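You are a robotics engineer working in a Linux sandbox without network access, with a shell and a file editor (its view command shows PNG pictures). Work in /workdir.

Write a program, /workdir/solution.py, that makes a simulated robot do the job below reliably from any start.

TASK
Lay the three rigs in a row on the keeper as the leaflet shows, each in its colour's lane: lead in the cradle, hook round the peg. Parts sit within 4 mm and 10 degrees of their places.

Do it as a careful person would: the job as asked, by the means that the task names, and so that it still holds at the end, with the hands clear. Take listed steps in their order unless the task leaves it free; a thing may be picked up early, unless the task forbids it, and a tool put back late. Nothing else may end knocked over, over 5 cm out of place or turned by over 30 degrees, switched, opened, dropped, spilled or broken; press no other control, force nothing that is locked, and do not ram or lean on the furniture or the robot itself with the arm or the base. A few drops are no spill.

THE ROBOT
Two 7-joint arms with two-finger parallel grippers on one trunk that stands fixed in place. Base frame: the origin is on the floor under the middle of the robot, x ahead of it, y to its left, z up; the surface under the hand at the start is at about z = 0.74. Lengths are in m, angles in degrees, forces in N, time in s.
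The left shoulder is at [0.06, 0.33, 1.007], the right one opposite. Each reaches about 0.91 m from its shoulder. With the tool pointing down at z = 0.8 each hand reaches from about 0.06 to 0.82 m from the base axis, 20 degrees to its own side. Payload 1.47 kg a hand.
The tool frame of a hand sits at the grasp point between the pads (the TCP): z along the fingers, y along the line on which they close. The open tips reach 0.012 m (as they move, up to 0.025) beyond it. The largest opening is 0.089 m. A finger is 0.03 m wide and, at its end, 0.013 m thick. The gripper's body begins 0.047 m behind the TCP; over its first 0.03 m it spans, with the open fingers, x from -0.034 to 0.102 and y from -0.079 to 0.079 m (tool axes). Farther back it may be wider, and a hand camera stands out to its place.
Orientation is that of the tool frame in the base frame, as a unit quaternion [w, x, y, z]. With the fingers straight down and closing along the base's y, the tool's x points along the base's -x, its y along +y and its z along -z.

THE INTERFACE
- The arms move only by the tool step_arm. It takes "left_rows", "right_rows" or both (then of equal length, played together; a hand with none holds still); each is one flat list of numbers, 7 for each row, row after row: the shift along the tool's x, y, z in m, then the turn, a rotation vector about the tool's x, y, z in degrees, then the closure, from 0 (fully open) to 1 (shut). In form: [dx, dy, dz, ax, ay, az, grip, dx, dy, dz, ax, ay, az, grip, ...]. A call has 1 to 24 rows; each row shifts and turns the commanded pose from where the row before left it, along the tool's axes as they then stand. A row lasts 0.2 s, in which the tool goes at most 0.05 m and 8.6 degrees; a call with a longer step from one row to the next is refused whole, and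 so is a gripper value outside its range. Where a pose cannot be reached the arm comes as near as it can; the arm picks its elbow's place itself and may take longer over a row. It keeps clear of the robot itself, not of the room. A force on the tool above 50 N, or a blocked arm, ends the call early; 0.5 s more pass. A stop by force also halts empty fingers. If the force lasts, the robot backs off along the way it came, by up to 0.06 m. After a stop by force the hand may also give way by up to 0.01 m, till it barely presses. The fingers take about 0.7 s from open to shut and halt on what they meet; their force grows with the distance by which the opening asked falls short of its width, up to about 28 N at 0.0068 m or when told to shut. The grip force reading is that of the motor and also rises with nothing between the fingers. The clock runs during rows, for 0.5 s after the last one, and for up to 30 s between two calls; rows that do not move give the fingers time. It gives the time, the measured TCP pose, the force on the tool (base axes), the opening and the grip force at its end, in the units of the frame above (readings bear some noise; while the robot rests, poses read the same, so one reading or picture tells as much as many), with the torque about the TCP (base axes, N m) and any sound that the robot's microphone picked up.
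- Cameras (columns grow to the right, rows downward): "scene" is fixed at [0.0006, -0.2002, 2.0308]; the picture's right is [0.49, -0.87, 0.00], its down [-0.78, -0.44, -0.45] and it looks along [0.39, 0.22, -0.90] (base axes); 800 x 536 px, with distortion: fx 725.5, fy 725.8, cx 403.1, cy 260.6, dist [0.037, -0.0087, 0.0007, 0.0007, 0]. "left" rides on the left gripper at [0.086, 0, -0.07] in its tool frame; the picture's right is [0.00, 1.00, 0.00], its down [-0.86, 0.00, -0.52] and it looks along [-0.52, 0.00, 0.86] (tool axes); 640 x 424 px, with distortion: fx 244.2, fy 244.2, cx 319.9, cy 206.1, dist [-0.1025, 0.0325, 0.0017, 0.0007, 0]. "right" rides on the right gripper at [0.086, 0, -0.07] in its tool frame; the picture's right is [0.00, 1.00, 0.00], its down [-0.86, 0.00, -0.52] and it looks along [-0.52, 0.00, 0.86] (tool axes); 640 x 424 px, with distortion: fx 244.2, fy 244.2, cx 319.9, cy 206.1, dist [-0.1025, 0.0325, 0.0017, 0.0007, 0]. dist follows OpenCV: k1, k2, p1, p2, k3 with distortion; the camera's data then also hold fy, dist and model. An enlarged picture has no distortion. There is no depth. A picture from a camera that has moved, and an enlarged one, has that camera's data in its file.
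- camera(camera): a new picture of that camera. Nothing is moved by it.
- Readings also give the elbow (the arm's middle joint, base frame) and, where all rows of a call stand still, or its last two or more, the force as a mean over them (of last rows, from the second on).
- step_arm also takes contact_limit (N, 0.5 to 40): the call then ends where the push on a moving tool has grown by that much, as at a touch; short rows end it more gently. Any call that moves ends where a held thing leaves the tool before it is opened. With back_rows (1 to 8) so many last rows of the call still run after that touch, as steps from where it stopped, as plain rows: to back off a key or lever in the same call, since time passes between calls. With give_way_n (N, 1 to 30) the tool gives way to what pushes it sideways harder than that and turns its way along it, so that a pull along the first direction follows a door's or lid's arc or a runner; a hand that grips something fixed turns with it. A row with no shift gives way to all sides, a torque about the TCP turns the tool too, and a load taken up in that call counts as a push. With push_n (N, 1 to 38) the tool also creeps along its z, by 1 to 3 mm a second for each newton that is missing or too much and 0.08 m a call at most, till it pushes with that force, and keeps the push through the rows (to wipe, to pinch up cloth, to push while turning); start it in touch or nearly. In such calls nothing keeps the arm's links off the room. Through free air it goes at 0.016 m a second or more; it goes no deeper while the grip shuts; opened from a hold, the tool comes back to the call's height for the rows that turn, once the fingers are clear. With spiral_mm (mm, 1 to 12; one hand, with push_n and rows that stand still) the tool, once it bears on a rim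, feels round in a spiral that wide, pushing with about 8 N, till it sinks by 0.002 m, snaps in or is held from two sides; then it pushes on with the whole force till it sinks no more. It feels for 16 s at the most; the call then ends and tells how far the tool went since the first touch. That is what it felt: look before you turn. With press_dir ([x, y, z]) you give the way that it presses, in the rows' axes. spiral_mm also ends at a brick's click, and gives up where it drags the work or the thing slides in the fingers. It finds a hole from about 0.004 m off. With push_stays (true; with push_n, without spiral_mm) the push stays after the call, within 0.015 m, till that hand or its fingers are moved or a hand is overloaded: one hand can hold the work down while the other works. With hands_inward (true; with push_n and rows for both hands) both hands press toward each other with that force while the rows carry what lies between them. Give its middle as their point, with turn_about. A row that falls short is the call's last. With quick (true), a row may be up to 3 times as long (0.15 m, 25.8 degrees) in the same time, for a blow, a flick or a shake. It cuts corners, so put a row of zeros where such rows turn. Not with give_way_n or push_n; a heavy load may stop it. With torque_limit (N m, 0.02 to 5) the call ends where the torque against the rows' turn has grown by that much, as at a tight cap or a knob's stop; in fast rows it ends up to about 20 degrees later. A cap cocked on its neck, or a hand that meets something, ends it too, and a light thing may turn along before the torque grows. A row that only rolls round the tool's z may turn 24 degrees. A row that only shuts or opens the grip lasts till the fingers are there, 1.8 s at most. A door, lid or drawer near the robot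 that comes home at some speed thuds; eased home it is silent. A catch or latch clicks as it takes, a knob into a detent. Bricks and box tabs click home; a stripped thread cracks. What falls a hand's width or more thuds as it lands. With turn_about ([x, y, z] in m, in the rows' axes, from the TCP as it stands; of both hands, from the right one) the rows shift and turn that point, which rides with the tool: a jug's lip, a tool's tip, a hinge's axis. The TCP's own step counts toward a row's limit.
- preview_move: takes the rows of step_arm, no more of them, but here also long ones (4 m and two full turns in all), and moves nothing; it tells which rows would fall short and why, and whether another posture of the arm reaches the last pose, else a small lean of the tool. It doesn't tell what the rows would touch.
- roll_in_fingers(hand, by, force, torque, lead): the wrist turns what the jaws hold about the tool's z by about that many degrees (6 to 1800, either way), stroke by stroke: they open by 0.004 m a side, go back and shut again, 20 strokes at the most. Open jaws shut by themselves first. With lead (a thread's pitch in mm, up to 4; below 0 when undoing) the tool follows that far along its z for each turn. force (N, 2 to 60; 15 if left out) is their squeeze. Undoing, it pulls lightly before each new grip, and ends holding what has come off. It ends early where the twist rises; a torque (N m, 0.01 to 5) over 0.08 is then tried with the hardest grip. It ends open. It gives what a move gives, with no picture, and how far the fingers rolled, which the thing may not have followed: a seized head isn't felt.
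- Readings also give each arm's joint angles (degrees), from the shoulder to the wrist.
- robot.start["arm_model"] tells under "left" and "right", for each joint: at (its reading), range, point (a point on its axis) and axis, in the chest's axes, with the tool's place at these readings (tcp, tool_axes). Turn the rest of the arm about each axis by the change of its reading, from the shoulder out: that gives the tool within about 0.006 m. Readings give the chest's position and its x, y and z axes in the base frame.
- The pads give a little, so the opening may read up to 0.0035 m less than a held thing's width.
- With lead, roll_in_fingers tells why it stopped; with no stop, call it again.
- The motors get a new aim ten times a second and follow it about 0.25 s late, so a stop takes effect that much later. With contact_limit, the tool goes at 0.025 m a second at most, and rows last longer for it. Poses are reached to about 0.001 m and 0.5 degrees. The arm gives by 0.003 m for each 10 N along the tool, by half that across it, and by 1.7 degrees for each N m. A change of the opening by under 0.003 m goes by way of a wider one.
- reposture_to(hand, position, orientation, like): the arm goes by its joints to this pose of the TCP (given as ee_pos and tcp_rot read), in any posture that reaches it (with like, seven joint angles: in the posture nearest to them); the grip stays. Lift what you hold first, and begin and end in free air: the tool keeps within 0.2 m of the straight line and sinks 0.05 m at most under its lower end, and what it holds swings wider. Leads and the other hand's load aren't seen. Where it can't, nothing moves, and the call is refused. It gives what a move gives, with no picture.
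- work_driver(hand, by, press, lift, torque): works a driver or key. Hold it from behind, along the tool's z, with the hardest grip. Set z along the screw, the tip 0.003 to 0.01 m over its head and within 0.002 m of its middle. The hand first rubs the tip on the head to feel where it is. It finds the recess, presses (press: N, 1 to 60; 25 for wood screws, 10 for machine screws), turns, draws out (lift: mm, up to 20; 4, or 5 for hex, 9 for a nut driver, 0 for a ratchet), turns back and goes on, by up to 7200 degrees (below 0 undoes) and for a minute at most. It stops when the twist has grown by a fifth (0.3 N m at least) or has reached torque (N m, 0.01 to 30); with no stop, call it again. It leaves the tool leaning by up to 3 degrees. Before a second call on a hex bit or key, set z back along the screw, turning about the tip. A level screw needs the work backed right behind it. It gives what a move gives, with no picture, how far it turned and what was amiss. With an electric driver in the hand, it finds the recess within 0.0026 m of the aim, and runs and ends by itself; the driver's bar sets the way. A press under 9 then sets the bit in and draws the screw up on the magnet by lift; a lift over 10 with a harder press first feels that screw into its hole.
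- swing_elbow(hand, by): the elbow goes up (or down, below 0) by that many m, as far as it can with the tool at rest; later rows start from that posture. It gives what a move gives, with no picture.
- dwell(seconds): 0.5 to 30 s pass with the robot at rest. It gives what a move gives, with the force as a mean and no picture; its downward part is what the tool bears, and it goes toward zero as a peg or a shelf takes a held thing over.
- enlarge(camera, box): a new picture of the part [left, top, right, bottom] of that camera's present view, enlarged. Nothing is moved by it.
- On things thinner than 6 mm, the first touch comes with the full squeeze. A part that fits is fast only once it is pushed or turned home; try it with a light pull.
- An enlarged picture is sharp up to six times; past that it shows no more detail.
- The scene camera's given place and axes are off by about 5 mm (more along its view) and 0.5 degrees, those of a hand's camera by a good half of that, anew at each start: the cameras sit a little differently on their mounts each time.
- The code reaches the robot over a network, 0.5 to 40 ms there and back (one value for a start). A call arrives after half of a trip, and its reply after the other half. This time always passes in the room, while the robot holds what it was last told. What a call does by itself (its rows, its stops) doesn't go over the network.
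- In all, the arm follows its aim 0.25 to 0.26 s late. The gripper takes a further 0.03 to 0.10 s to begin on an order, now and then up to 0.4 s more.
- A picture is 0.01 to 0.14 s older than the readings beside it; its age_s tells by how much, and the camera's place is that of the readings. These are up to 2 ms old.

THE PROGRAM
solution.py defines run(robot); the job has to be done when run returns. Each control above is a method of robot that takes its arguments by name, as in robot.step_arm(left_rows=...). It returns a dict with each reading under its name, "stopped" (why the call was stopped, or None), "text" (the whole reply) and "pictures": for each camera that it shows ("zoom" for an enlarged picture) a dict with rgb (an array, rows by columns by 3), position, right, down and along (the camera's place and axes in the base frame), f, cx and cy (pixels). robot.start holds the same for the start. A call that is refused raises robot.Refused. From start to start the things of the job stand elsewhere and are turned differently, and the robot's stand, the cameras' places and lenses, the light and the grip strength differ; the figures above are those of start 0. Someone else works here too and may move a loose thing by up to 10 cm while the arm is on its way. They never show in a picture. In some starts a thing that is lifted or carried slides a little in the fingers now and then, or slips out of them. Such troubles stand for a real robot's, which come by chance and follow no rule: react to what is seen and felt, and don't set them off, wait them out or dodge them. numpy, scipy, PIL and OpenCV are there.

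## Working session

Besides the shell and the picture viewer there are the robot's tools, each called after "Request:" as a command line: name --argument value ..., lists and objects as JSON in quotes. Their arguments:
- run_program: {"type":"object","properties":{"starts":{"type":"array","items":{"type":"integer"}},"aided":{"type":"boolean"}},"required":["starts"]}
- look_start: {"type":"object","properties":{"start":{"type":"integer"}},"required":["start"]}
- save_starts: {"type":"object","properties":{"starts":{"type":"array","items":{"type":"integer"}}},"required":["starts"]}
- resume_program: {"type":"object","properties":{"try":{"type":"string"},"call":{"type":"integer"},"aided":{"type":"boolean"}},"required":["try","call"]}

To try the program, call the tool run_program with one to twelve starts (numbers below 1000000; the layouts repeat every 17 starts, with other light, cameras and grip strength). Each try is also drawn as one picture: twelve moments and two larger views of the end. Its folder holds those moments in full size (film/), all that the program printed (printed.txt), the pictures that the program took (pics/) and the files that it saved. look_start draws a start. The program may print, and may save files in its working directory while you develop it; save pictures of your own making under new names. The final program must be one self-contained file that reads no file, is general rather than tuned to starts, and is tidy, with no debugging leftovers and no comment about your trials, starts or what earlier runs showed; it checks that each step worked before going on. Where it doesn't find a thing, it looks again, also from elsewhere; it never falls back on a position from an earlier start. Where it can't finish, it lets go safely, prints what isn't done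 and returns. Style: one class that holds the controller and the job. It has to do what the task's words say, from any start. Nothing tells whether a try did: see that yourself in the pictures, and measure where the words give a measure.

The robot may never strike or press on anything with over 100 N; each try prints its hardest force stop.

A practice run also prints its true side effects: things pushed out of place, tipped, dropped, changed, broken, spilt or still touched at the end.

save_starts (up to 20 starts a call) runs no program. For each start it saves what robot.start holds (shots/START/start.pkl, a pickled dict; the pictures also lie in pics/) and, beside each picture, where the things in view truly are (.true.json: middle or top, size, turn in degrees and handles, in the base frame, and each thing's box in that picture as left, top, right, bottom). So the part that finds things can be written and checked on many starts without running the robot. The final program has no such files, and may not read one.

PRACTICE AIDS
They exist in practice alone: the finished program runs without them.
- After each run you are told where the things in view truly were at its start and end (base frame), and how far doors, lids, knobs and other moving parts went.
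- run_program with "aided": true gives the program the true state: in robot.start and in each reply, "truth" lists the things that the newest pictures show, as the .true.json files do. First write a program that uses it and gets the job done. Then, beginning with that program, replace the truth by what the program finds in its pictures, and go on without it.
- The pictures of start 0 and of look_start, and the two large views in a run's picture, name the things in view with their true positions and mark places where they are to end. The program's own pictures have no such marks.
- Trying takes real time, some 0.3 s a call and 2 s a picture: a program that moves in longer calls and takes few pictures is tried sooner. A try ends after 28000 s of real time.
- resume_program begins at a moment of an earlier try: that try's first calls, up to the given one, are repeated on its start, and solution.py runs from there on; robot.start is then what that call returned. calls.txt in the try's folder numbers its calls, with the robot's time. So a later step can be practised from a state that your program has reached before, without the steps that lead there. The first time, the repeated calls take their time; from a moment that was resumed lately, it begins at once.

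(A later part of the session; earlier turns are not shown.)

```bash
cd /workdir; sed -n 1,470p dev/p2_job.py
```

```text
# ---------------------------------------------------------------- the robot and the job

FLIP = np.diag([1.0, -1.0, -1.0])       # between a hand's frame and its tool frame
TIP = 0.025                             # finger tips beyond the TCP
CAMERA = np.array([0.086, 0, TIP + 0.07])  # in the hand's frame
FULL_OPENING = 0.089
ROW_TIME, MAX_ROWS = 0.2, 24
UP = np.array([0, 0, 1.0, 0, 0, 0])
SIDE = {"left": -1, "right": 1}
REST = {"left": np.array([0.30, 0.52, 1.055, 0, 0, 0]), "right": np.array([0.42, -0.25, 1.05, 60, 0, 0])}
STRETCH = (0.172, 0.638)                # least and most from shoulder to wrist
ELBOW_HOUSING = 0.10                    # from the elbow joint, along its axis
CAMERA_REACH = 0.115                    # from the hand's axis
WALL_GAP = 0.21                         # from the keeper's middle, past the cradles
LEAFLET_GAP = 0.25                      # from the keeper's middle, past the blue lane

OTHER = {"hook": "lead", "lead": "hook"}
DIAMETER = {"hook": 0.014, "lead": 0.018}
RADIUS = {"hook": 0.007, "lead": 0.008}                 # height of a lying part's axis
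WIDTH = {"hook": (0.010, 0.017), "lead": (0.013, 0.022)}  # openings that mean it is held
EYE = {"hook": np.array([-0.020, 0, 0]), "lead": np.array([0.025, 0, 0])}
HANG = {"hook": 0.252, "lead": 0.273}   # how far the rest of the rig hangs below the held part's eye
TOPPLE = {"hook": [(0.213, 0.14)], "lead": [(0.05, 0.255), (0.12, 0.19)]}  # run and height of that eye
SEAT = {"hook": np.array([0, 0.104, 0.007, 90, 0, 0]), "lead": np.array([0, -0.119, 0.008, 90, 0, 0])}
POST_TOP = {"hook": 0.010, "lead": 0.012}
BEND = np.array([0.032, -0.012, 0])     # middle of the hook's bend
TETHER = 0.195                          # greatest distance between the eyes that leaves the braid slack
TABLE = -0.012                          # in the keeper's frame
LANDING = {"lead": np.array([0.15, -0.095, TABLE]), "hook": np.array([0.16, 0.07, TABLE])}
STAGE = {"lead": {colour: np.array([0.15, -0.06, TABLE + 0.008, 90, 0, 0]) for colour in LANES},
         "hook": {"red": np.array([0.026, 0.03, 0.007, 80, 0, 0]),
                  "yellow": np.array([0.028, 0.03, 0.007, 80, 0, 0]),
                  "blue": np.array([0.14, 0.07, TABLE + 0.007, 80, 0, 0])}}
MOST_TOPPLES = 4                        # for one lead, to bring its eye upright
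MOST_STEPS = 30                         # for one rig


class RigJob:
    """Controls the arms and does the job."""

    def __init__(self, robot):
        self.robot = robot
        self.state = robot.start
        self.model = robot.start["arm_model"]
        self.chest = np.array(robot.start["chest position"])
        self.closure = {hand: 0.0 for hand in SIDE}
        self.mount = {}
        self.keeper = None
        self.wall = self.shoulder("right")[1] - 0.16
        self.leaflet = np.inf
        self.views = []
        self.misses = 0
        self.topples = dict.fromkeys(LANES, 0)
        self.at = {colour: {} for colour in LANES}
        self.seated = {colour: set() for colour in LANES}

    # ------------------------------------------------------------ arm geometry

    def pose(self, hand):
        w, x, y, z = self.state[hand + "_tcp_rot"]
        rotation = Rotation.from_quat([x, y, z, w]).as_matrix() @ FLIP
        tips = np.array(self.state[hand + "_ee_pos"]) - TIP * rotation[:, 2]
        return pose_of(tips, rotation)

    def shoulder(self, hand):
        return self.chest + self.model[hand]["point"][0]

    def wrist(self, hand, pose):
        """The wrist's place as seen from the shoulder."""
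        return place(pose, [0, 0, TIP + 0.247]) - self.shoulder(hand)

    def heading(self, hand, pose):
        x, y, _ = self.wrist(hand, pose)
        return np.degrees(np.arctan2(y, x))

    def stretch(self, hand, pose):
        x, y, z = self.wrist(hand, pose)
        return np.hypot(np.hypot(x, y) - 0.076, z)

    def unwound(self, hand, pose, limit=166):
        """The pose with its yaw counted, and kept, within the range of the last joint."""
        heading = self.heading(hand, pose)
        return np.r_[pose[:3], heading + np.clip(wrap(pose[3] - heading), -limit, limit), pose[4:]]

    def leaned(self, hand, pose):
        """The pose with the hand leaning out or in as far as the reach needs, and that lean."""
        heading = np.radians(self.heading(hand, pose))
        axis = np.array([np.sin(heading), -np.cos(heading), 0]) * np.sign(self.stretch(hand, pose) - STRETCH[0])
        for lean in range(0, 41):
            result = pose_of(pose[:3], Rotation.from_rotvec(lean * axis, degrees=True).as_matrix() @ axes(pose))
            if STRETCH[0] <= self.stretch(hand, result) <= STRETCH[1]:
                break
        return result, lean

    def posture(self, hand, pose, swivel):
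        """Joint angles for a pose with the third joint at swivel, and the elbow housing's place."""
        model = self.model[hand]
        points, joint_axes = np.array(model["point"]) + self.chest, unit(np.array(model["axis"]))
        tool = self.chest + model["tcp"] + np.r_[np.zeros((1, 3)), 0.1 * np.array(model["tool_axes"])]
        goal = place(pose, [0, 0, TIP] + np.r_[np.zeros((1, 3)), 0.1 * FLIP])

        def moved(marks, free, joints):
            change = np.insert(free, 2, swivel) - model["at"]
            turns = Rotation.from_rotvec(joint_axes * change[:, None], degrees=True).as_matrix()
            for joint in reversed(range(joints)):
                marks = points[joint] + (marks - points[joint]) @ turns[joint].T
            return marks

        heading = self.heading(hand, pose)
        guess = [SIDE[hand] * heading - swivel, 10, 110, 0, 60, SIDE[hand] * wrap(heading - pose[3])]
        free = least_squares(lambda free: (moved(tool, free, 7) - goal).ravel(), guess, x_scale=50, max_nfev=40).x
        return np.insert(free, 2, swivel), moved(points[3] - ELBOW_HOUSING * joint_axes[3], free, 3)

    def swivel(self, hand):
        return self.state[hand + "_joint angles"][2]

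    def crowding(self, hand, poses, swivel):
        """How far the elbow comes into a wide margin before the wall, at these poses."""
        if hand == "left":
            return 0.0
        return max(0.0, self.wall + 0.11 - min(self.posture(hand, pose, swivel)[1][1] for pose in poses))

    def swivel_for(self, hand, poses):
        """The third joint's angle that keeps the elbow off the wall at these poses."""
        return min((0, 15, 30, -15, -30), key=lambda swivel: self.crowding(hand, poses, swivel) + 3e-4 * abs(swivel))

    def must_swivel(self, hand, poses):
        now = self.crowding(hand, poses, self.swivel(hand))
        return abs(self.swivel(hand)) > 45 or (
            now > 0.04 and now > self.crowding(hand, poses, self.swivel_for(hand, poses)) + 0.01)

    def camera_is_clear(self, pose):
        """Whether the camera of a low hand at this pose stays off the wall and the leaflet."""
        x, y, _ = place(np.r_[pose[:4], 0, 0], [CAMERA_REACH, 0, 0])
        return y > self.wall + 0.015 and x < max(self.leaflet, pose[0] + 0.04)

    # ------------------------------------------------------------ motion

    def travel(self, hand, target, swivel):
        """Go through free air by the joints, which also sets the elbow's lean."""
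        target = self.unwound(hand, self.leaned(hand, target)[0])
        joints, _ = self.posture(hand, target, swivel)
        x, y, z, w = Rotation.from_matrix(axes(target) @ FLIP).as_quat().tolist()
        try:
            self.state = self.robot.reposture_to(hand=hand, position=place(target, [0, 0, TIP]).tolist(),
                                                 orientation=[w, x, y, z], like=joints.tolist())
        except self.robot.Refused:
            return self.glide(hand, target)
        return not self.state["stopped"]

    def mind_elbow(self, hand, poses):
        """Lean the elbow away from the wall, with the hand at rest, if these poses need it."""
        for _ in range(2):
            if self.must_swivel(hand, poses):
                now = self.swivel(hand)
                self.travel(hand, self.pose(hand), np.clip(self.swivel_for(hand, poses), now - 32, now + 32))

    def turn_to(self, hand, yaw):
        """Turn the hand on the spot by its last joint alone."""
        pose = self.pose(hand)
        if abs(wrap(yaw - pose[3])) > 35:
            self.travel(hand, np.r_[pose[:3], yaw, pose[4:]], self.swivel(hand))

    def glide(self, hand, target, speed=0.2, ease=2, pivot=(0, 0, 0), **options):
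        """Move the hand's pivot point in a straight line; speed builds up twice over ease rows.

        Returns False if the move was stopped.
        """
        start, end = self.unwound(hand, self.pose(hand), 180), self.unwound(hand, target)
        start, end = (np.r_[place(pose, pivot), pose[3:]] for pose in (start, end))
        change = end - start
        steps = max(1, np.linalg.norm(change[:3]) / (speed * ROW_TIME), np.linalg.norm(change[3:]) / 7.5)
        legs = int(np.ceil(steps / (MAX_ROWS - 2 * ease + 1)))
        profile = np.ones(int(np.ceil(steps / legs)))
        profile = np.convolve(np.convolve(profile, np.ones(ease)), np.ones(ease))
        for leg in range(legs):
            path = start + change * (leg + np.cumsum(profile)[:, None] / profile.sum()) / legs
            path[:, :3] -= axes(path) @ pivot
            if not self.follow(hand, path, **options):
                return False
        return True

    def follow(self, hand, path, **options):
        rows, last = [], self.pose(hand)
        for pose in path:
            tool = axes(last) @ FLIP
            shift = (place(pose, [0, 0, TIP]) - place(last, [0, 0, TIP])) @ tool
            turn = Rotation.from_matrix(tool.T @ axes(pose) @ FLIP).as_rotvec(degrees=True)
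            rows += [*shift.tolist(), *turn.tolist(), self.closure[hand]]
            last = pose
        self.state = self.robot.step_arm(**{hand + "_rows": rows}, **options)
        return not self.state["stopped"]

    def wait(self, hand, rows=2):
        self.state = self.robot.step_arm(**{hand + "_rows": [0, 0, 0, 0, 0, 0, self.closure[hand]] * rows})

    def set_opening(self, hand, opening):
        self.closure[hand] = float(np.clip(1 - opening / FULL_OPENING, 0, 1))
        self.wait(hand, 1)

    def rise(self, hand, height, **options):
        target = self.pose(hand) + height * UP
        return self.glide(hand, self.leaned(hand, target)[0], **options)

    def approach(self, hand, target):
        """Go to a pose above the work without passing low over anything on the way."""
        target = self.leaned(hand, np.r_[target[0], max(target[1], self.wall + 0.087), target[2:]])[0]
        start, end = self.unwound(hand, self.pose(hand), 180), self.unwound(hand, target)
        ahead = [target, target - 0.05 * UP]
        if (np.linalg.norm(end[:2] - start[:2]) < 0.12 and abs(end[3] - start[3]) < 35
                and not self.must_swivel(hand, ahead)):
            if start[2] < end[2] - 0.02:
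                self.rise(hand, end[2] - start[2])
            return self.glide(hand, target)
        clear = PART_LEVEL + 0.13
        if start[2] < clear - 0.01:
            self.rise(hand, clear - start[2])
        if not self.travel(hand, np.r_[target[:2], max(target[2], clear), target[3:]], self.swivel_for(hand, ahead)):
            return False
        return target[2] >= clear or self.glide(hand, target)

    def lower(self, hand, target, speed=0.012):
        """Go gently to a pose, or until a touch; returns how far above it the hand stays."""
        self.glide(hand, target, speed=speed, ease=1, contact_limit=2.5)
        return self.pose(hand)[2] - target[2]

    def holds(self, hand, kind):
        narrowest, widest = WIDTH[kind]
        return self.closure[hand] == 1 and narrowest < self.state[hand + "_width"] < widest

    def use(self, hand):
        """Make room for this hand, and see that its camera is calibrated."""
        other = "left" if hand == "right" else "right"
        if np.linalg.norm(self.pose(other)[:3] - REST[other][:3]) > 0.02:
            self.approach(other, REST[other])
        if hand not in self.mount:
            self.calibrate(hand)

    # ------------------------------------------------------------ looking

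    def look(self, hand, point, half):
        """An enlarged view that reaches about half metres round a point."""
        self.wait(hand)
        lens = self.robot.start["pictures"][hand]
        rows, columns = lens["rgb"].shape[:2]
        x, y, z = local(self.pose(hand), point) - CAMERA
        ahead = max(-0.515 * x - 0.857 * z, 0.02)
        flat = np.array([-y, 0.515 * z - 0.857 * x]) / ahead
        flat *= 1 + lens["dist"][0] * min(flat @ flat, 1.5)
        size = np.clip(lens["f"] * half / ahead, rows / 12, rows / 2) * np.array([columns / rows, 1])
        middle = np.clip(flat * lens["f"] + [lens["cx"], lens["cy"]], size, [columns, rows] - size)
        box = np.r_[middle - size, middle + size].round().astype(int).tolist()
        picture = self.robot.enlarge(camera=hand, box=box)["pictures"]["zoom"]
        view = make_view(picture, self.mount.get(hand, np.zeros(6)))
        if self.keeper is not None:
            ignore_keeper(view, self.keeper)
        return view

    def look_down(self, hand, point, half, offset, yaw=90, pitch=-15):
        """A view of a point from a camera at this offset from it."""
        pose = np.array([0, 0, 0, yaw, pitch, 0], float)
        pose[:3] = point + offset - place(pose, CAMERA)
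        self.closure[hand] = 0.0
        self.approach(hand, pose)
        return self.look(hand, point, half)

    def find_keeper(self):
        """Search for the keeper, and measure it along with the right camera's mount."""
        for x, y in ((0.45, -0.28), (0.45, -0.10), (0.35, -0.28), (0.55, -0.20), (0.45, 0.10)):
            keeper = spot_keeper(self.look_down("right", np.array([x, y, KEEPER_TOP]), 0.24, (0, 0.11, 0.44)))
            if keeper is not None:
                if self.keeper is None:
                    self.wall, self.leaflet = keeper[1] - WALL_GAP, keeper[0] + LEAFLET_GAP
                self.keeper = keeper
                return self.calibrate("right")
        raise RuntimeError("the keeper was not found")

    def calibrate(self, hand):
        """Find the error of a hand camera's mount, and the keeper's exact pose, from the stripes."""
        stations = {"right": (((0, 0.03, 0.34), 90, -26), ((0, 0.11, 0.21), 90, -3), ((0.05, 0, 0.30), 0, -21),
                              ((0, -0.11, 0.21), -90, -3), ((0, -0.02, 0.27), -90, -26)),
                    "left": (((-0.08, 0.22, 0.30), 110, 3), ((-0.04, 0.24, 0.36), 70, 0))}[hand]
        views = []
        for _ in range(2):
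            views += [self.look_down(hand, self.keeper[:3], 0.10, *station) for station in stations]
            free = ("mount", "keeper") if hand == "right" else ("mount",)
            mount, keeper, misfit = fit_keeper(views, np.zeros(6), self.keeper, free)
            if misfit < 0.0008:
                self.mount[hand], self.keeper = mount, keeper
                return
        raise RuntimeError("the keeper's stripes could not be measured")

    def follow_keeper(self):
        """Take up the keeper's new place if it has been moved; False if it is not in view."""
        view = self.look("right", self.keeper[:3], 0.19)
        for start in (self.keeper, spot_keeper(view)):
            if start is not None:
                _, keeper, misfit = fit_keeper([view], self.mount["right"], np.r_[start[:2], self.keeper[2],
                                                                                 start[3:]], ("keeper",))
                if misfit < 0.0006:
                    moved = relative(self.keeper, keeper)
                    if np.linalg.norm(moved[:2]) + 0.0025 * abs(moved[3]) > 0.003:
                        self.keeper = keeper
                    return True
        return False

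    def survey(self, colour):
        """Search for the parts of a rig whose place is not known, first round the one that is."""
        self.use("right")
        self.views = []
        spots = place(self.keeper, [[x, y, 0] for y in (0.41, 0.10, 0.55, 0.26, -0.04) for x in (-0.06, 0.06)])
        for known in self.at[colour].values():
            spots = spots[np.argsort(np.linalg.norm(spots - known[:3], axis=1))[:6]]
        for spot in spots:
            self.views.append(self.look_down("right", spot, 0.25, (0, 0.02, 0.46)))
            found = match_parts(self.views, colour, self.at[colour])
            if len(found) == 2:
                break
        self.at[colour] = found
        # On its own stripe a hook shows only by its wire.
        for y in (0.055, 0, -0.055):
            if "hook" not in found and "lead" in self.seated[colour]:
                found["hook"] = compose(self.keeper, np.array([LANES[colour], y, RADIUS["hook"], 90, 0, 0]))
                self.examine("right", colour, "hook")

    def grip_yaw(self, pose):
        """The hand's yaw for a part: with the camera at its front, if there is room for it."""
        return pose[3] if self.camera_is_clear(pose) else pose[3] + 180

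    def examine(self, hand, colour, kind):
        """Measure a lying part from close by and stay above it; None if it is not there."""
        pose = self.at[colour].pop(kind)
        for _ in range(2):
            yaw, views = self.grip_yaw(pose), []
            for aside in (0.045 if np.sin(np.radians(yaw)) > 0 else -0.045, 0):
                self.approach(hand, compose(np.r_[pose[:3], yaw, 0, 0], np.array([-0.025, aside, 0.06, 0, 0, 0])))
                views.append(self.look(hand, place(pose, BEND / 3 * (kind == "hook")), 0.065))
            fit, sure = measure_part(views, colour, kind, pose)
            if sure:
                self.at[colour][kind] = fit.pose
                return fit.pose
            if fit is None or fit.wire < 0.4:
                break
            pose = np.r_[fit.pose[:2], pose[2], fit.pose[3:]]
        return None

    def in_hand(self, hand, colour, kind, held):
        """Where the held part now sits in the hand's frame."""
        pose = compose(self.pose(hand), held)
        view = self.look(hand, place(pose, BEND / 2 * (kind == "hook")), 0.036)
        for loose in (1, 3):
            fit = fit_part([view], colour, kind, pose, np.array([0.003, 0.003, 0.001, 5, 5, 8]) * loose)
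            if fit.misfit < 0.0008 and fit.wire > 0.45:
                return relative(self.pose(hand), fit.pose)
            pose = fit.pose
        return held

    # ------------------------------------------------------------ handling

    def feel(self, hand):
        """Press a little on what a finger stands on; returns its offset along the hand's y."""
        pose = self.pose(hand)
        self.follow(hand, [pose - 0.0025 * UP])
        self.wait(hand, 3)
        force, torque = (np.array(self.state[hand + key]) @ axes(pose) for key in ("_contact_force", "_ft_torque"))
        self.follow(hand, [pose])
        return (torque[0] - TIP * force[1]) / max(force[2], 3.0)

    def pick(self, hand, kind, pose, bite):
        """Pinch a part with the tips bite below its axis, or as deep as they get.

        After a miss it opens less and grips elsewhere along the part, to get past its neighbours.
        Returns the part's pose in the hand, or None, and the side on which a finger met something.
        """
        gap, shift = ((0.014, 0), (0.008, -0.005), (0.008, 0.005))[self.misses % 3]
        yaw = self.grip_yaw(pose)
        along = np.sign(np.cos(np.radians(yaw - pose[3])))
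        roll = 7 if kind == "hook" else np.clip(pose[5], -10, 10)
        grip = np.r_[place(pose, [shift, 0, 0]), yaw, along * np.clip(pose[4], -12, 12) / 2, along * roll]
        grip = compose(self.leaned(hand, grip)[0], -bite * UP)
        self.closure[hand] = 1 - (DIAMETER[kind] + gap) / FULL_OPENING
        self.turn_to(hand, yaw)
        reached, side = -np.inf, 0
        if self.glide(hand, compose(grip, 0.02 * UP), speed=0.12):
            reached = bite - self.lower(hand, grip)
        if reached > -0.006:
            if reached < bite / 2:
                side = np.sign(self.feel(hand))
            if reached < bite - 0.001:
                self.follow(hand, [self.pose(hand) + 0.0006 * UP])
            self.set_opening(hand, 0)
            self.wait(hand)
        if not self.holds(hand, kind):
            self.misses += 1
            self.release(hand, kind)
            return None, 0
        self.misses = 0
        held = relative(self.pose(hand), pose)
        return np.r_[held[0], 0, held[2], 0 if along > 0 else 180, held[4:]], side

    def release(self, hand, kind):
        self.set_opening(hand, DIAMETER[kind] + 0.007)
        self.wait(hand, 1)
        self.glide(hand, compose(self.pose(hand), 0.045 * UP), speed=0.08)
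        self.closure[hand] = 0.0

    def shift(self, hand, colour, kind, held, spot):
        """Move the held part a little way, and lay it at a level pose."""
        self.glide(hand, np.r_[self.pose(hand)[:2], spot[2] + 0.04, self.pose(hand)[3:]], speed=0.05)
        self.turn_to(hand, spot[3] - held[3])
        self.glide(hand, np.r_[spot[:2], spot[2] + 0.04, self.pose(hand)[3:]], speed=0.1)
        self.put_down(hand, colour, kind, held, spot)

    def roll_over(self, hand, pose):
        """Roll a hook's bead under the finger tips toward its proper side; returns its new pose."""
        way = -axes(np.r_[pose[:4], 0, 0])[:, 1]
        turn = min((RESTING_ROLL - pose[5]) % 360, 125)
        stroke = 2 * RADIUS["hook"] * np.radians(turn + 10)
        yaw = min(pose[3] + 90, pose[3] - 90, key=lambda yaw: abs(wrap(yaw - self.heading(hand, pose)))
                  + 180 * (not self.camera_is_clear(np.r_[pose[:3], yaw, 0, 0])))
        start = np.r_[place(pose, [-0.002, 0, 0]) - stroke / 4 * way + [0, 0, RADIUS["hook"]], yaw, 0, 0]
        self.closure[hand] = 1.0
        self.turn_to(hand, yaw)
        self.glide(hand, start + 0.014 * UP, speed=0.1)
        if self.lower(hand, start - 0.004 * UP) < 0.008:
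            self.glide(hand, self.pose(hand) + np.r_[stroke * way, 0, 0, 0], speed=0.012, ease=1, push_n=3)
        self.rise(hand, 0.045, speed=0.08)
        self.closure[hand] = 0.0
        return np.r_[pose[:3] + stroke / 2 * way, pose[3], 0, pose[5] + turn]

    def put_down(self, hand, colour, kind, held, spot):
        """Lay the held part at a level pose; a hook is tilted toward its resting roll."""
        resting = 0.0
        if kind == "hook":
            resting = 180 - RESTING_ROLL if abs(wrap(held[5] - RESTING_ROLL)) > 105 else RESTING_ROLL
        along = np.cos(np.radians(held[3]))
        tilt = along * np.array([np.clip(-held[4], -15, 15), np.clip(wrap(resting - held[5]), -30, 30)])
        target = np.r_[spot[:3], spot[3] - held[3], tilt]
        target = compose(self.leaned(hand, target)[0], np.r_[-held[:3], 0, 0, 0])
        fingers = place(target, [[x, y, 0] for x in (-0.015, 0.015) for y in (-0.026, 0.026)])
        part = place(compose(target, held), np.vstack([BODY[kind]] + [WIRE] * (kind == "hook")))
        target[2] += spot[2] - RADIUS[kind] - min(fingers[:, 2].min(), part[:, 2].min())
        self.glide(hand, target + 0.02 * UP, speed=0.1)
        if self.holds(hand, kind):
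            self.lower(hand, target - 0.012 * UP)
            self.rise(hand, 0.001)
        self.at[colour].pop(kind, None)
        if self.holds(hand, kind):
            self.at[colour][kind] = compose(self.pose(hand), held)
        self.release(hand, kind)

    def move_eye(self, hand, kind, held, yaw, legs, **options):
        """Move the held part's eye along legs of point, speed and ease; False if it is lost or stopped."""
        eye = place(held, EYE[kind])
        for point, speed, ease in legs:
            target = compose(self.leaned(hand, np.r_[point, yaw, 0, 0])[0], np.r_[-eye, 0, 0, 0])
            self.mind_elbow(hand, [target])
            if not (self.holds(hand, kind) and self.glide(hand, target, speed, ease, eye, **options)):
                return False
        return self.holds(hand, kind)

    def hoist(self, hand, colour, kind, held, yaw, goal):
        """Lift a rig by the held part till the other one hangs free, and carry it to above a point.

        Moves with the rig hanging are eased over one period of its swing, so that it does not swing.
        """
        start = place(compose(self.pose(hand), held), EYE[kind])
        below = self.at[colour].get(OTHER[kind], start)[:3].copy()
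```

```bash
cd /workdir; sed -n '471,$p' dev/p2_job.py
```

```text
        out = below[:2] - self.shoulder(hand)[:2]
        below[:2] -= unit(out) * max(np.linalg.norm(out) - 0.64, 0)
        self.at[colour], self.seated[colour] = {}, set()
        if not self.move_eye(hand, kind, held, self.pose(hand)[3],
                             [(start + [0, 0, 0.04], 0.05, 2), (below + [0, 0, 0.17], 0.12, 2)]):
            return False
        turned = compose(np.r_[below + [0, 0, 0.17], yaw, 0, 0], np.r_[-place(held, EYE[kind]), 0, 0, 0])
        high = KEEPER_TOP + HANG[kind] + 0.05
        route = [(np.r_[below[:2], high], 0.05, 5)]
        if below[1] > goal[1] + 0.2:
            route += [(np.r_[goal[0], goal[1] + 0.15, high], 0.2, 5)]
        return (self.travel(hand, turned, self.swivel_for(hand, [turned]))
                and self.move_eye(hand, kind, held, yaw, route + [(np.r_[goal[:2], high], 0.2, 5)]))

    def land(self, hand, colour, kind, held, landing, way):
        """Lay the hanging part down on a point so that it falls the given way."""
        route = [(landing - 0.008 * way + [0, 0, HANG[kind] + 0.008], 0.06, 5)]
        route += [(landing + run * way + [0, 0, height], 0.06, 2) for run, height in TOPPLE[kind]]
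        if not self.move_eye(hand, kind, held, self.pose(hand)[3], route):
            return False
        heading = np.degrees(np.arctan2(way[1], way[0])) + 180 * (kind == "lead")
        self.at[colour][OTHER[kind]] = np.r_[landing + 0.032 * way + [0, 0, 0.008], heading, 0, 0]
        return True

    def abandon(self, hand, kind):
        """Set down whatever the hand still holds, right below it."""
        if self.holds(hand, kind):
            pose = self.pose(hand)
            self.glide(hand, np.r_[pose[:2], min(pose[2], PART_LEVEL + 0.04), pose[3:]], speed=0.08)
            self.lower(hand, np.r_[pose[:2], PART_LEVEL - 0.015, pose[3:]], speed=0.02)
        self.release(hand, kind)

    # ------------------------------------------------------------ the job

    def seat_of(self, colour, kind):
        return compose(self.keeper, SEAT[kind] + [LANES[colour], 0, 0, 0, 0, 0])

    def stage_of(self, colour, kind):
        """Where a part waits within the braid's reach of its place."""
        return compose(self.keeper, STAGE[kind][colour])

    def hand_for(self, pose):
        """The right hand if it reaches, else the one that has to lean less."""
        leans = {hand: self.leaned(hand, np.r_[pose[:3], 0, 0, 0])[1] for hand in ("right", "left")}
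        return "right" if leans["right"] <= 4 else min(leans, key=leans.get)

    def free_layout(self, hand, kind):
        """The clearest place that both hands reach for laying a rig out straight."""
        clutter = clutter_map(self.views[:2], self.keeper)
        best, least = None, np.inf
        for x in np.arange(-0.08, 0.081, 0.02):
            for y in np.arange(0.23, 0.55, 0.02):
                for way in COMPASS[::4]:
                    ends = np.array([[x, y], [x, y] - 0.19 * way])
                    spot, landing = place(self.keeper, np.c_[ends, [-0.003, -0.003]])
                    far = max(np.linalg.norm((point - self.shoulder(each))[:2]) for point in (spot, landing)
                              for each in {hand, "right"})
                    if abs(ends[1, 0]) > 0.10 or ends[1, 1] < 0.21:
                        continue
                    cost = clutter(ends) + 20 * max(far - 0.64, 0)
                    if cost < least:
                        best, least = (landing, spot), cost
        landing, spot = best
        x, y, _ = (landing - spot) * np.sign(EYE[kind][0])
        return landing, unit(spot - landing), np.r_[spot + [0, 0, RADIUS[kind]], np.degrees(np.arctan2(y, x)), 0, 0]

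    def layout(self, hand, colour, kind, hanging):
        """Where a carried rig is laid: the hanging part's landing, the way it falls and the held part's pose.

        A lead keeps its spin as it hangs, so it lies with its eye upright if it falls along the plane
        in which that eye stood when it was lifted.
        """
        if hand == "left":
            return self.free_layout(hand, kind)
        heading = -90
        if kind == "hook":
            heading = np.clip(105 + wrap(2 * (hanging[3] + hanging[5] - self.keeper[3] - 105)) / 2, 70, 150)
        way = axes(np.array([0, 0, 0, self.keeper[3] + heading, 0, 0]))[:, 0]
        return place(self.keeper, LANDING[OTHER[kind]]) - 0.03 * way, way, self.stage_of(colour, kind)

    def fetch(self, colour, kind):
        """Bring a rig by one part to the keeper, or with the left hand to within the right one's reach."""
        hand = self.hand_for(self.at[colour][kind])
        self.use(hand)
        pose = self.examine(hand, colour, kind)
        held, side = (None, 0) if pose is None else self.pick(hand, kind, pose, 0.004)
        if held is None:
            return False
        if side:
            # Held by its top only, it is moved away from what kept a finger up.
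            self.seated[colour] = set()
            spot = place(np.r_[pose[:3], self.pose(hand)[3], 0, 0], [0, -0.024 * side, 0])
            self.shift(hand, colour, kind, held, np.r_[spot, pose[3], 0, 0])
            return False
        hanging = self.at[colour].get(OTHER[kind], pose)
        landing, way, spot = self.layout(hand, colour, kind, hanging)
        yaw = self.keeper[3] + 90 if hand == "right" else spot[3] - held[3]
        carried = self.hoist(hand, colour, kind, held, yaw, landing)
        if carried and hand == "right":
            self.follow_keeper()
            landing, way, spot = self.layout(hand, colour, kind, hanging)
        eye = place(spot, EYE[kind])
        if not (carried and self.land(hand, colour, kind, held, landing, way)
                and self.move_eye(hand, kind, held, yaw, [(eye + [0.02, 0, 0.08], 0.08, 2)])):
            self.abandon(hand, kind)
            return False
        self.turn_to(hand, spot[3] - held[3])
        self.put_down(hand, colour, kind, held, spot)
        return kind in self.at[colour]

    def seat_lead(self, colour):
        """Take the lead of a rig that lies by the keeper and lay it in its cradle.

        One that lies with its eye askew is put back, turned so that toppling it anew rights it.
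        """
        self.use("right")
        pose = self.examine("right", colour, "lead")
        held, side = (None, 0) if pose is None else self.pick("right", "lead", pose, 0.003)
        if held is None:
            return False
        self.rise("right", 0.04, speed=0.06)
        seat, spot, askew = self.seat_of(colour, "lead"), self.stage_of(colour, "lead"), 0
        ready = not side and held[3] == 0 and self.holds("right", "lead")
        if ready and self.topples[colour] < MOST_TOPPLES:
            pose = compose(self.pose("right"), self.in_hand("right", colour, "lead", held))
            askew = ring_roll(self.look("right", place(pose, RING.mean(0)), 0.01), colour, pose)
        if ready and not askew:
            # Carried high, the lead keeps the braid off the cradles.
            goal = place(seat, EYE["lead"])
            top = (pose[:3] + goal + place(self.at[colour]["hook"], EYE["hook"])) / 3 + [0, 0, 0.10]
            if self.move_eye("right", "lead", held, self.pose("right")[3], [(top, 0.1, 2)]):
                self.turn_to("right", seat[3])
                if self.move_eye("right", "lead", held, seat[3], [(goal + [0, 0.01, 0.05], 0.08, 2)]):
                    return self.set_in(colour, "lead", held)
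        spot[3] += 10 - askew
        self.shift("right", colour, "lead", held, spot)
        if askew and "lead" in self.at[colour]:
            self.at[colour]["lead"][5] = askew
            self.topples[colour] += 1
        return bool(askew)

    def seat_hook(self, colour):
        """Take the hook of a rig whose lead is seated and lay it round its peg."""
        self.use("right")
        pose = self.examine("right", colour, "hook")
        if pose is None:
            return False
        spot, upright = self.stage_of(colour, "hook"), abs(wrap(pose[5] - RESTING_ROLL)) < 22
        if 120 < pose[5] % 360 < 325 and np.linalg.norm(pose[:3] - spot[:3]) < 0.035:
            self.at[colour]["hook"] = self.roll_over("right", pose)
            return False
        held, side = self.pick("right", "hook", pose, 0.002)
        if held is None:
            return False
        # On an arc round the lead the braid is lifted off any post that it lies behind.
        seat = self.seat_of(colour, "hook")
        start = place(compose(self.pose("right"), held), EYE["hook"])
        arc = place(self.keeper, [[LANES[colour], y, z] for y, z in ((0.015, 0.14), (0.068, 0.095), (0.084, 0.04))])
        if upright and not side and held[3] == 0 and self.move_eye(
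                "right", "hook", held, self.pose("right")[3], [(start + [0, 0, 0.04], 0.06, 2), (arc[0], 0.12, 2)]):
            self.turn_to("right", seat[3])
            if self.move_eye("right", "hook", held, seat[3], [(point, 0.025, 1) for point in arc[1:]],
                             contact_limit=2.5):
                return self.set_in(colour, "hook", held)
        self.shift("right", colour, "hook", held, spot)
        return False

    def set_in(self, colour, kind, held):
        """Set the part that the right hand holds near its place into it, and check the result."""
        seat = self.seat_of(colour, kind)

        def hand_pose():
            """With the tips on the posts; a hook's bend dips over the peg."""
            hand = np.r_[seat[:3], seat[3] - held[3], 0, 0]
            point, goal = np.zeros(3), seat[:3]
            if kind == "hook":
                hand[4:] = np.clip(6 - held[4], -5, 12), np.clip(2 - held[5], -8, 8)
                point, goal = BEND, place(seat, BEND)
            hand[:2] += (goal - place(compose(hand, held), point))[:2]
            hand[2] = self.keeper[2] + POST_TOP[kind]
            return hand

        self.at[colour].pop(kind, None)
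        self.mind_elbow("right", [hand_pose()])
        self.glide("right", hand_pose() + 0.018 * UP, speed=0.06)
        if self.holds("right", kind):
            held = self.in_hand("right", colour, kind, held)
            self.glide("right", hand_pose() + 0.014 * UP, speed=0.05)
            self.lower("right", hand_pose() - 0.001 * UP, speed=0.008)
        self.release("right", kind)
        return self.check(colour, kind)

    def check(self, colour, kind):
        """Measure whether a part sits in its place."""
        self.seated[colour].discard(kind)
        self.at[colour].pop(kind, None)
        views = []
        for aside in (-0.03, 0.03):
            seat = self.seat_of(colour, kind)
            self.approach("right", compose(seat, np.array([0.03 if kind == "lead" else -0.03, aside, 0.06, 0, 0, 0])))
            views.append(self.look("right", place(seat, BEND / 2 * (kind == "hook")), 0.045))
        fit, sure = measure_part(views, colour, kind, seat)
        if fit is not None:
            self.at[colour][kind] = fit.pose
        off = relative(seat, fit.pose) if sure else np.full(6, np.inf)
        # The dark gap between peg and wire makes a seated hook look rolled.
        if np.linalg.norm(off[:3]) < 0.0035 and np.linalg.norm(off[3:5]) < 8 and abs(off[5]) < (
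                18 if kind == "hook" else 9):
            self.seated[colour].add(kind)
            return True
        if not self.follow_keeper():
            self.find_keeper()
        return not np.allclose(self.seat_of(colour, kind), seat, atol=1e-3) and self.check(colour, kind)

    def lay(self, colour):
        """Take the next step that a rig needs, until its lead and then its hook are seated."""
        failures = 0
        for _ in range(MOST_STEPS):
            if len(self.seated[colour]) == 2:
                break
            if len(self.at[colour]) < 2:
                self.survey(colour)
            at, cradle = self.at[colour], place(self.seat_of(colour, "lead"), EYE["lead"])
            near = len(at) == 2 and np.linalg.norm(place(at["hook"], EYE["hook"]) - cradle) < TETHER
            if "lead" in self.seated[colour] and "hook" in at and failures < 8:
                worked = self.seat_hook(colour)
            elif near and abs(wrap(at["lead"][5])) < 45 and failures < 3:
                worked = self.seat_lead(colour)
            elif at:
                handle = "hook" if failures % 7 < 5 else "lead"
                worked = self.fetch(colour, handle if handle in at else OTHER[handle])
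            elif failures > 2:
                break
            else:
                worked = False
            failures = 0 if worked else failures + 1

    def work(self):
        self.approach("left", REST["left"])
        self.find_keeper()
        for _ in range(3):
            for colour in LANES:
                self.lay(colour)
            if all([self.check(colour, kind) for colour in LANES for kind in ("lead", "hook")]):
                break

    def run(self):
        try:
            self.work()
        except (RuntimeError, self.robot.Refused) as error:
            print(f"Stopped: {error}")
        for hand, kind in product(SIDE, BODY):
            if self.holds(hand, kind):
                self.abandon(hand, kind)
        for hand in SIDE:
            self.approach(hand, REST[hand])
        for colour in LANES:
            for kind in ("lead", "hook"):
                if kind not in self.seated[colour]:
                    print(f"Not done: the {colour} {kind} is not in its place.")


def run(robot):
    RigJob(robot).run()
```

```bash
cd /workdir; cat dev/p3_debug.py; cat dev/mk.sh; cat dev/ed.py; cat dev/sm.py; cat dev/v.py; cat dev/t4.py; ls dev runs | head -120
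```

```text
# ================= development only =================
import functools, pickle, time as _time, traceback
np.set_printoptions(precision=4, suppress=True, linewidth=200)
CAP = 1300
_log = open("log.txt", "w"); _job = None; _depth = [0]; _truth = {}; _n = [0]
def _p(*a): print(f"{_job.state['clock']:6.1f}", " " * _depth[0], *a, file=_log, flush=True)
def _f(x):
    if isinstance(x, np.ndarray) and x.shape == (6,): return "[%.4f %.4f %.4f %.1f %.1f %.1f]" % tuple(x)
    if isinstance(x, SimpleNamespace) and hasattr(x, "misfit"): return f"{_f(x.pose)} m{x.misfit*1000:.2f} w{x.wire:.2f}" + (f" e{x.eye:.2f}" if hasattr(x, "eye") else "")
    if isinstance(x, tuple): return " ".join(_f(y) for y in x)
    if isinstance(x, (str, float, int, bool, type(None))): return str(x)
    if isinstance(x, np.ndarray) and x.size == 2: return str(x)
    return "."
def _tr(colour, kind):
    t = _truth.get(colour + (" beaded hook" if kind == "hook" else " lead weight"))
    if not t: return ""
    a = np.radians(t["yaw"]); c = np.array(t["centre"])
    if kind == "hook": c = c + 0.0122 * np.array([np.cos(a), np.sin(a), 0]) - 0.0092 * np.array([-np.sin(a), np.cos(a), 0]) * np.cos(np.radians(t["tilt"]))
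    return f"TRUE {c.round(4)} {wrap(t['yaw'] + 180):.0f} t{t['tilt']}"
def _wrap(name):
    fn = getattr(RigJob, name)
    def w(self, *a, **k):
        _p(name, *[_f(x) for x in a]); _depth[0] += 1
        try: r = fn(self, *a, **k)
        finally: _depth[0] -= 1
        _p(" ->", _f(r) if name != "survey" else {k: _f(v) for k, v in self.at[a[0]].items()}); return r
    setattr(RigJob, name, w)
for _m in "feel calibrate survey examine in_hand pick put_down hoist land fetch seat_hook set_in check shift roll_over seat_lead abandon follow_keeper".split():
    if hasattr(RigJob, _m): _wrap(_m)
_look = RigJob.look
def _look2(self, hand, point, half):
    if self.state['clock'] > CAP: raise TimeoutError
    v = _look(self, hand, point, half); _n[0] += 1; v.n = _n[0]
    t = _rep[0].get("truth") or []; t = t["things"] if isinstance(t, dict) else t
    _truth.update({x["name"]: x for x in t})
    pickle.dump((_rep[0]["pictures"]["zoom"], self.mount.get(hand), self.keeper, t, self.pose(hand)), open(f"v{v.n:03d}.pkl", "wb"))
    return v
RigJob.look = _look2
_fit = fit_part
def fit_part(views, colour, kind, pose, *a):
    r = _fit(views, colour, kind, pose, *a)
    if depth(views[0], pose[:3]) < 0.3:
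        _p("fit", [v.n for v in views], colour, kind, _f(r), _tr(colour, kind))
        for v in views:
            im = v.rgb[..., ::-1].copy()
            cv2.polylines(im, [cv2.convexHull(np.clip(project(v, place(r.pose, BODY[kind])), -5000, 5000).round().astype(np.int32))], True, (255, 0, 255), 1)
            for u in np.clip(project(v, place(r.pose, WIRE)), -5000, 5000) if kind == "hook" else []: cv2.circle(im, tuple(int(x) for x in u.round()), 2, (0, 255, 0), -1)
            cv2.imwrite(f"v{v.n:03d}.jpg", im)
    return r
_fk = fit_keeper
def fit_keeper(views, *a):
    r = _fk(views, *a); _p("keeper", views[-1].n, _f(r[1]), (r[0][:3] * 1000).round(1), np.degrees(r[0][3:]).round(2), f"{r[2]*1000:.2f}", _truth.get("rig keeper", {}).get("centre")); return r
for _m in ("follow", "travel"):
    def _mk(fn, name):
        def w(self, hand, path, *a, **k):
            r = fn(self, hand, path, *a, **k); end = np.atleast_2d(path)[-1]; d = self.pose(hand) - end
            q = self.state[hand + "_joint angles"]
            if self.state["stopped"] or (name == "follow" and np.linalg.norm(d[:3]) > 0.003) or abs(q[2]) > 50 or (hand == "right" and self.crowding(hand, [self.pose(hand)], q[2]) > 0.062):
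                _p(name, hand, str(self.state["stopped"]).split(": ")[-1][:22], _f(self.pose(hand)), "off", (d[:3] * 1000).round(1), "F", self.state[hand + "_contact_force"], "w", self.state[hand + "_width"], "J3", q[2], "cr %.3f" % self.crowding(hand, [self.pose(hand)], q[2]))
            return r
        return w
    setattr(RigJob, _m, _mk(getattr(RigJob, _m), _m))
_rep = [None]
class _Spy:
    def __init__(s, r): s._r = r
    def __getattr__(s, n): return getattr(s._r, n)
    def enlarge(s, **k): _rep[0] = s._r.enlarge(**k); return _rep[0]
def run(robot):
    global _job
    _job = RigJob(_Spy(robot))
    try: TEST(_job) if "TEST" in globals() else _job.run()
    except Exception: _p(traceback.format_exc()); print("EXCEPTION")
    print("t", _job.state["clock"], "pics", _n[0], {c: sorted(s) for c, s in _job.seated.items()})
_rr = ring_roll
def ring_roll(view, colour, pose):
    r = _rr(view, colour, pose); _p("RING", view.n, r, _tr(colour, "lead")); return r
_lo = RigJob.layout
def _lo2(self, hand, colour, kind, hanging):
    r = _lo(self, hand, colour, kind, hanging); _p("layout", hand, _f(hanging), "way %.0f" % np.degrees(np.arctan2(r[1][1], r[1][0])), r[0].round(3)); return r
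RigJob.layout = _lo2
#!/bin/sh
cd /workdir; cat dev/p1_vision.py dev/p2_job.py $* > solution.py; python3 -m py_compile solution.py
import re
class Ed:
    def __init__(s,f='/workdir/dev/p2_job.py'): s.f=f; s.s=open(f).read()
    def sub(s,name,new):
        m=re.search(r'    def '+name+r'\(self.*?(?=\n    def |\n    # -----|\n\ndef )',s.s,re.S) or re.search(r'^def '+name+r'\(.*?(?=\n\n\n|\Z)',s.s,re.S|re.M)
        assert m,name
        s.s=s.s[:m.start()]+new.strip('\n')+('\n' if m.group().startswith('    ') else '')+s.s[m.end():]; s.save()
    def rep(s,a,b):
        assert s.s.count(a)==1,(s.s.count(a),a); s.s=s.s.replace(a,b); s.save()
    def save(s): open(s.f,'w').write(s.s)
# compact story of a run: python3 dev/sm.py 017 7 [from to]
import sys,re
L=open(f'/workdir/runs/{sys.argv[1]}_start{sys.argv[2]}/log.txt').read().split('\n')
a,b=(float(sys.argv[3]),float(sys.argv[4])) if len(sys.argv)>3 else (0,1e9)
out=[];stack=[];pic=''
for l in L:
    m=re.match(r' *([\d.]+) +(\S+) ?(.*)',l)
    if not m:
        if 'Error' in l: out.append(l.strip())
        continue
    t,w,r=float(m[1]),m[2],m[3]
    def o(s):
        if a<=t<=b: out.append(s)
    if w=='fit': pic=re.match(r'\[([^]]*)\]',r)[1].split(', ')[-1]; last=r; continue
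    if w=='->':
        n,args=stack.pop()
        if n=='examine' and r=='None': o(f'EXAM-NONE(v{pic})')
        if n=='pick' and r.startswith('None'): o(f'MISS(v{pic})')
        elif n=='pick' and not r.endswith(' 0'): o(f'SIDE(v{pic})')
        if n=='check':
            tr=last.split('TRUE')[-1].split() if 'TRUE' in last else []
            o(('ok' if r=='True' else f'BAD(v{pic})')+(f'[{tr[-2]} {tr[-1]}]' if tr else ''))
        if n in('hoist','land','follow_keeper') and r=='False': o(n.upper()+'-FAIL')
        if n=='survey' and r.count('[')<2: o('ONLY('+','.join(re.findall("'(hook|lead)'",r))+')')
        continue
    if w in('follow','travel'):
        if 'left the' in r or 'held thing' in r: o('SLIP')
        elif 'None' not in r.split('[')[0] and 'the force on the tool' not in r: o('STOP:'+r.split('[')[0][6:].strip())
        elif 'None' in r.split('[')[0]:
            off=[abs(float(x)) for x in re.search(r'off \[([^]]*)\]',r)[1].split()]
            if max(off)>8: o(f'SHORT{max(off):.0f}')
        F=[abs(float(x)) for x in re.search(r'F \[([^]]*)\]',r)[1].split(',')]
        if max(F)>12: o(f'F{max(F):.0f}')
        continue
    if w=='RING': x=r.split(); o(f'ring{x[1]}'+(f'/{x[-1]}' if len(x)>2 else '')); continue
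    if w=='layout': continue
    if w=='keeper': continue
    if w in 'feel calibrate survey examine in_hand pick put_down hoist land fetch seat_hook set_in check shift roll_over seat_lead abandon follow_keeper'.split():
        stack.append((w,r))
        if w in('fetch','seat_hook','seat_lead','survey'): x=r.split(); o(f'|{t:.0f} {w.replace("seat_","")}:{x[0][0]}'+(x[1][0] if len(x)>1 else ''))
        elif w in('shift','roll_over','abandon'): o(w)
        elif w=='calibrate': o('cal-'+r)
        elif w=='hoist' and r.startswith('left'): o('LEFT')
print(sys.argv[2]+':',' '.join(out),f'END {t:.0f}')
import sys,os,pickle,cv2; sys.path.insert(0,'/workdir/dev')
from mont import mont
import glob
ims=[]
for a in sys.argv[1:]:
    if '_' in a or '/' in a: d=a if '/' in a else glob.glob('/workdir/runs/'+a.replace('_','_start'))[0]; tag=a; continue
    f=f'{d}/v{int(a):03d}'
    im=cv2.imread(f+'.jpg') if os.path.exists(f+'.jpg') else pickle.load(open(f+'.pkl','rb'))[0]['rgb'][...,::-1].copy()
    cv2.putText(im,f'{tag} {a}',(6,24),0,0.8,(0,255,255),2); ims.append(im)
cols=2 if len(ims)<=4 else 3 if len(ims)<=6 else 4
w={2:640,3:520,4:440}[cols]
mont(ims,'/tmp/m.png',cols,(w,w*424//640),1.25)
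import sys,pickle,time; sys.path.insert(0,'/workdir/dev')
from p1_vision import *
np.set_printoptions(precision=4,suppress=True,linewidth=170)
def lv(run,n):
    import glob
    p,m,k,t,h=pickle.load(open(glob.glob('/workdir/runs/'+run.replace('_','_start'))[0]+f'/v{n:03d}.pkl','rb'))
    v=make_view(p,np.zeros(6) if m is None else m); v.n=n; v.truth=t; v.hand=h; v.keeper=k
    if k is not None: ignore_keeper(v,k)
    return v
if __name__=='__main__':
    V=[lv('010_5',7),lv('010_5',8)]
    for c in LANES:
        t=time.process_time(); r=match_parts(V,c); print(r,time.process_time()-t)
    print(V[0].f, V[0].ridges.maps.shape)
dev:
all.sh
base.py
cal_old.py
cam.py
ed.py
lg.sh
mk.sh
mont.py
p1_v3.py
p1_vision.py
p2_hookfirst.py
p2_job.py
p2_leadfirst.py
p2_old.py
p3_debug.py
p4_red.py
p5_exp.py
show.py
sm.py
t1.py
t2.py
t3.py
t4.py
t5.py
t6.py
t7.py
t8.py
t9.py
v.py

runs:
002_start1
003_start1
004_start4
005_start0
005_start1
005_start2
005_start3
005_start4
005_start5
005_start6
005_start7
005_start8
006_start10
006_start11
006_start12
006_start13
006_start14
006_start15
006_start16
006_start9
007_start2
008_start5
009_start5
010_start5
011_start0
011_start16
011_start4
011_start5
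011_start6
011_start7
012_start14
012_start16
012_start4
012_start5
012_start6
012_start7
012_start8
012_start9
013_start16
013_start5
013_start7
013_start9
014_start7
014_start9
015_start5
015_start7
016_start5
016_start7
017_start16
017_start4
017_start5
017_start7
```

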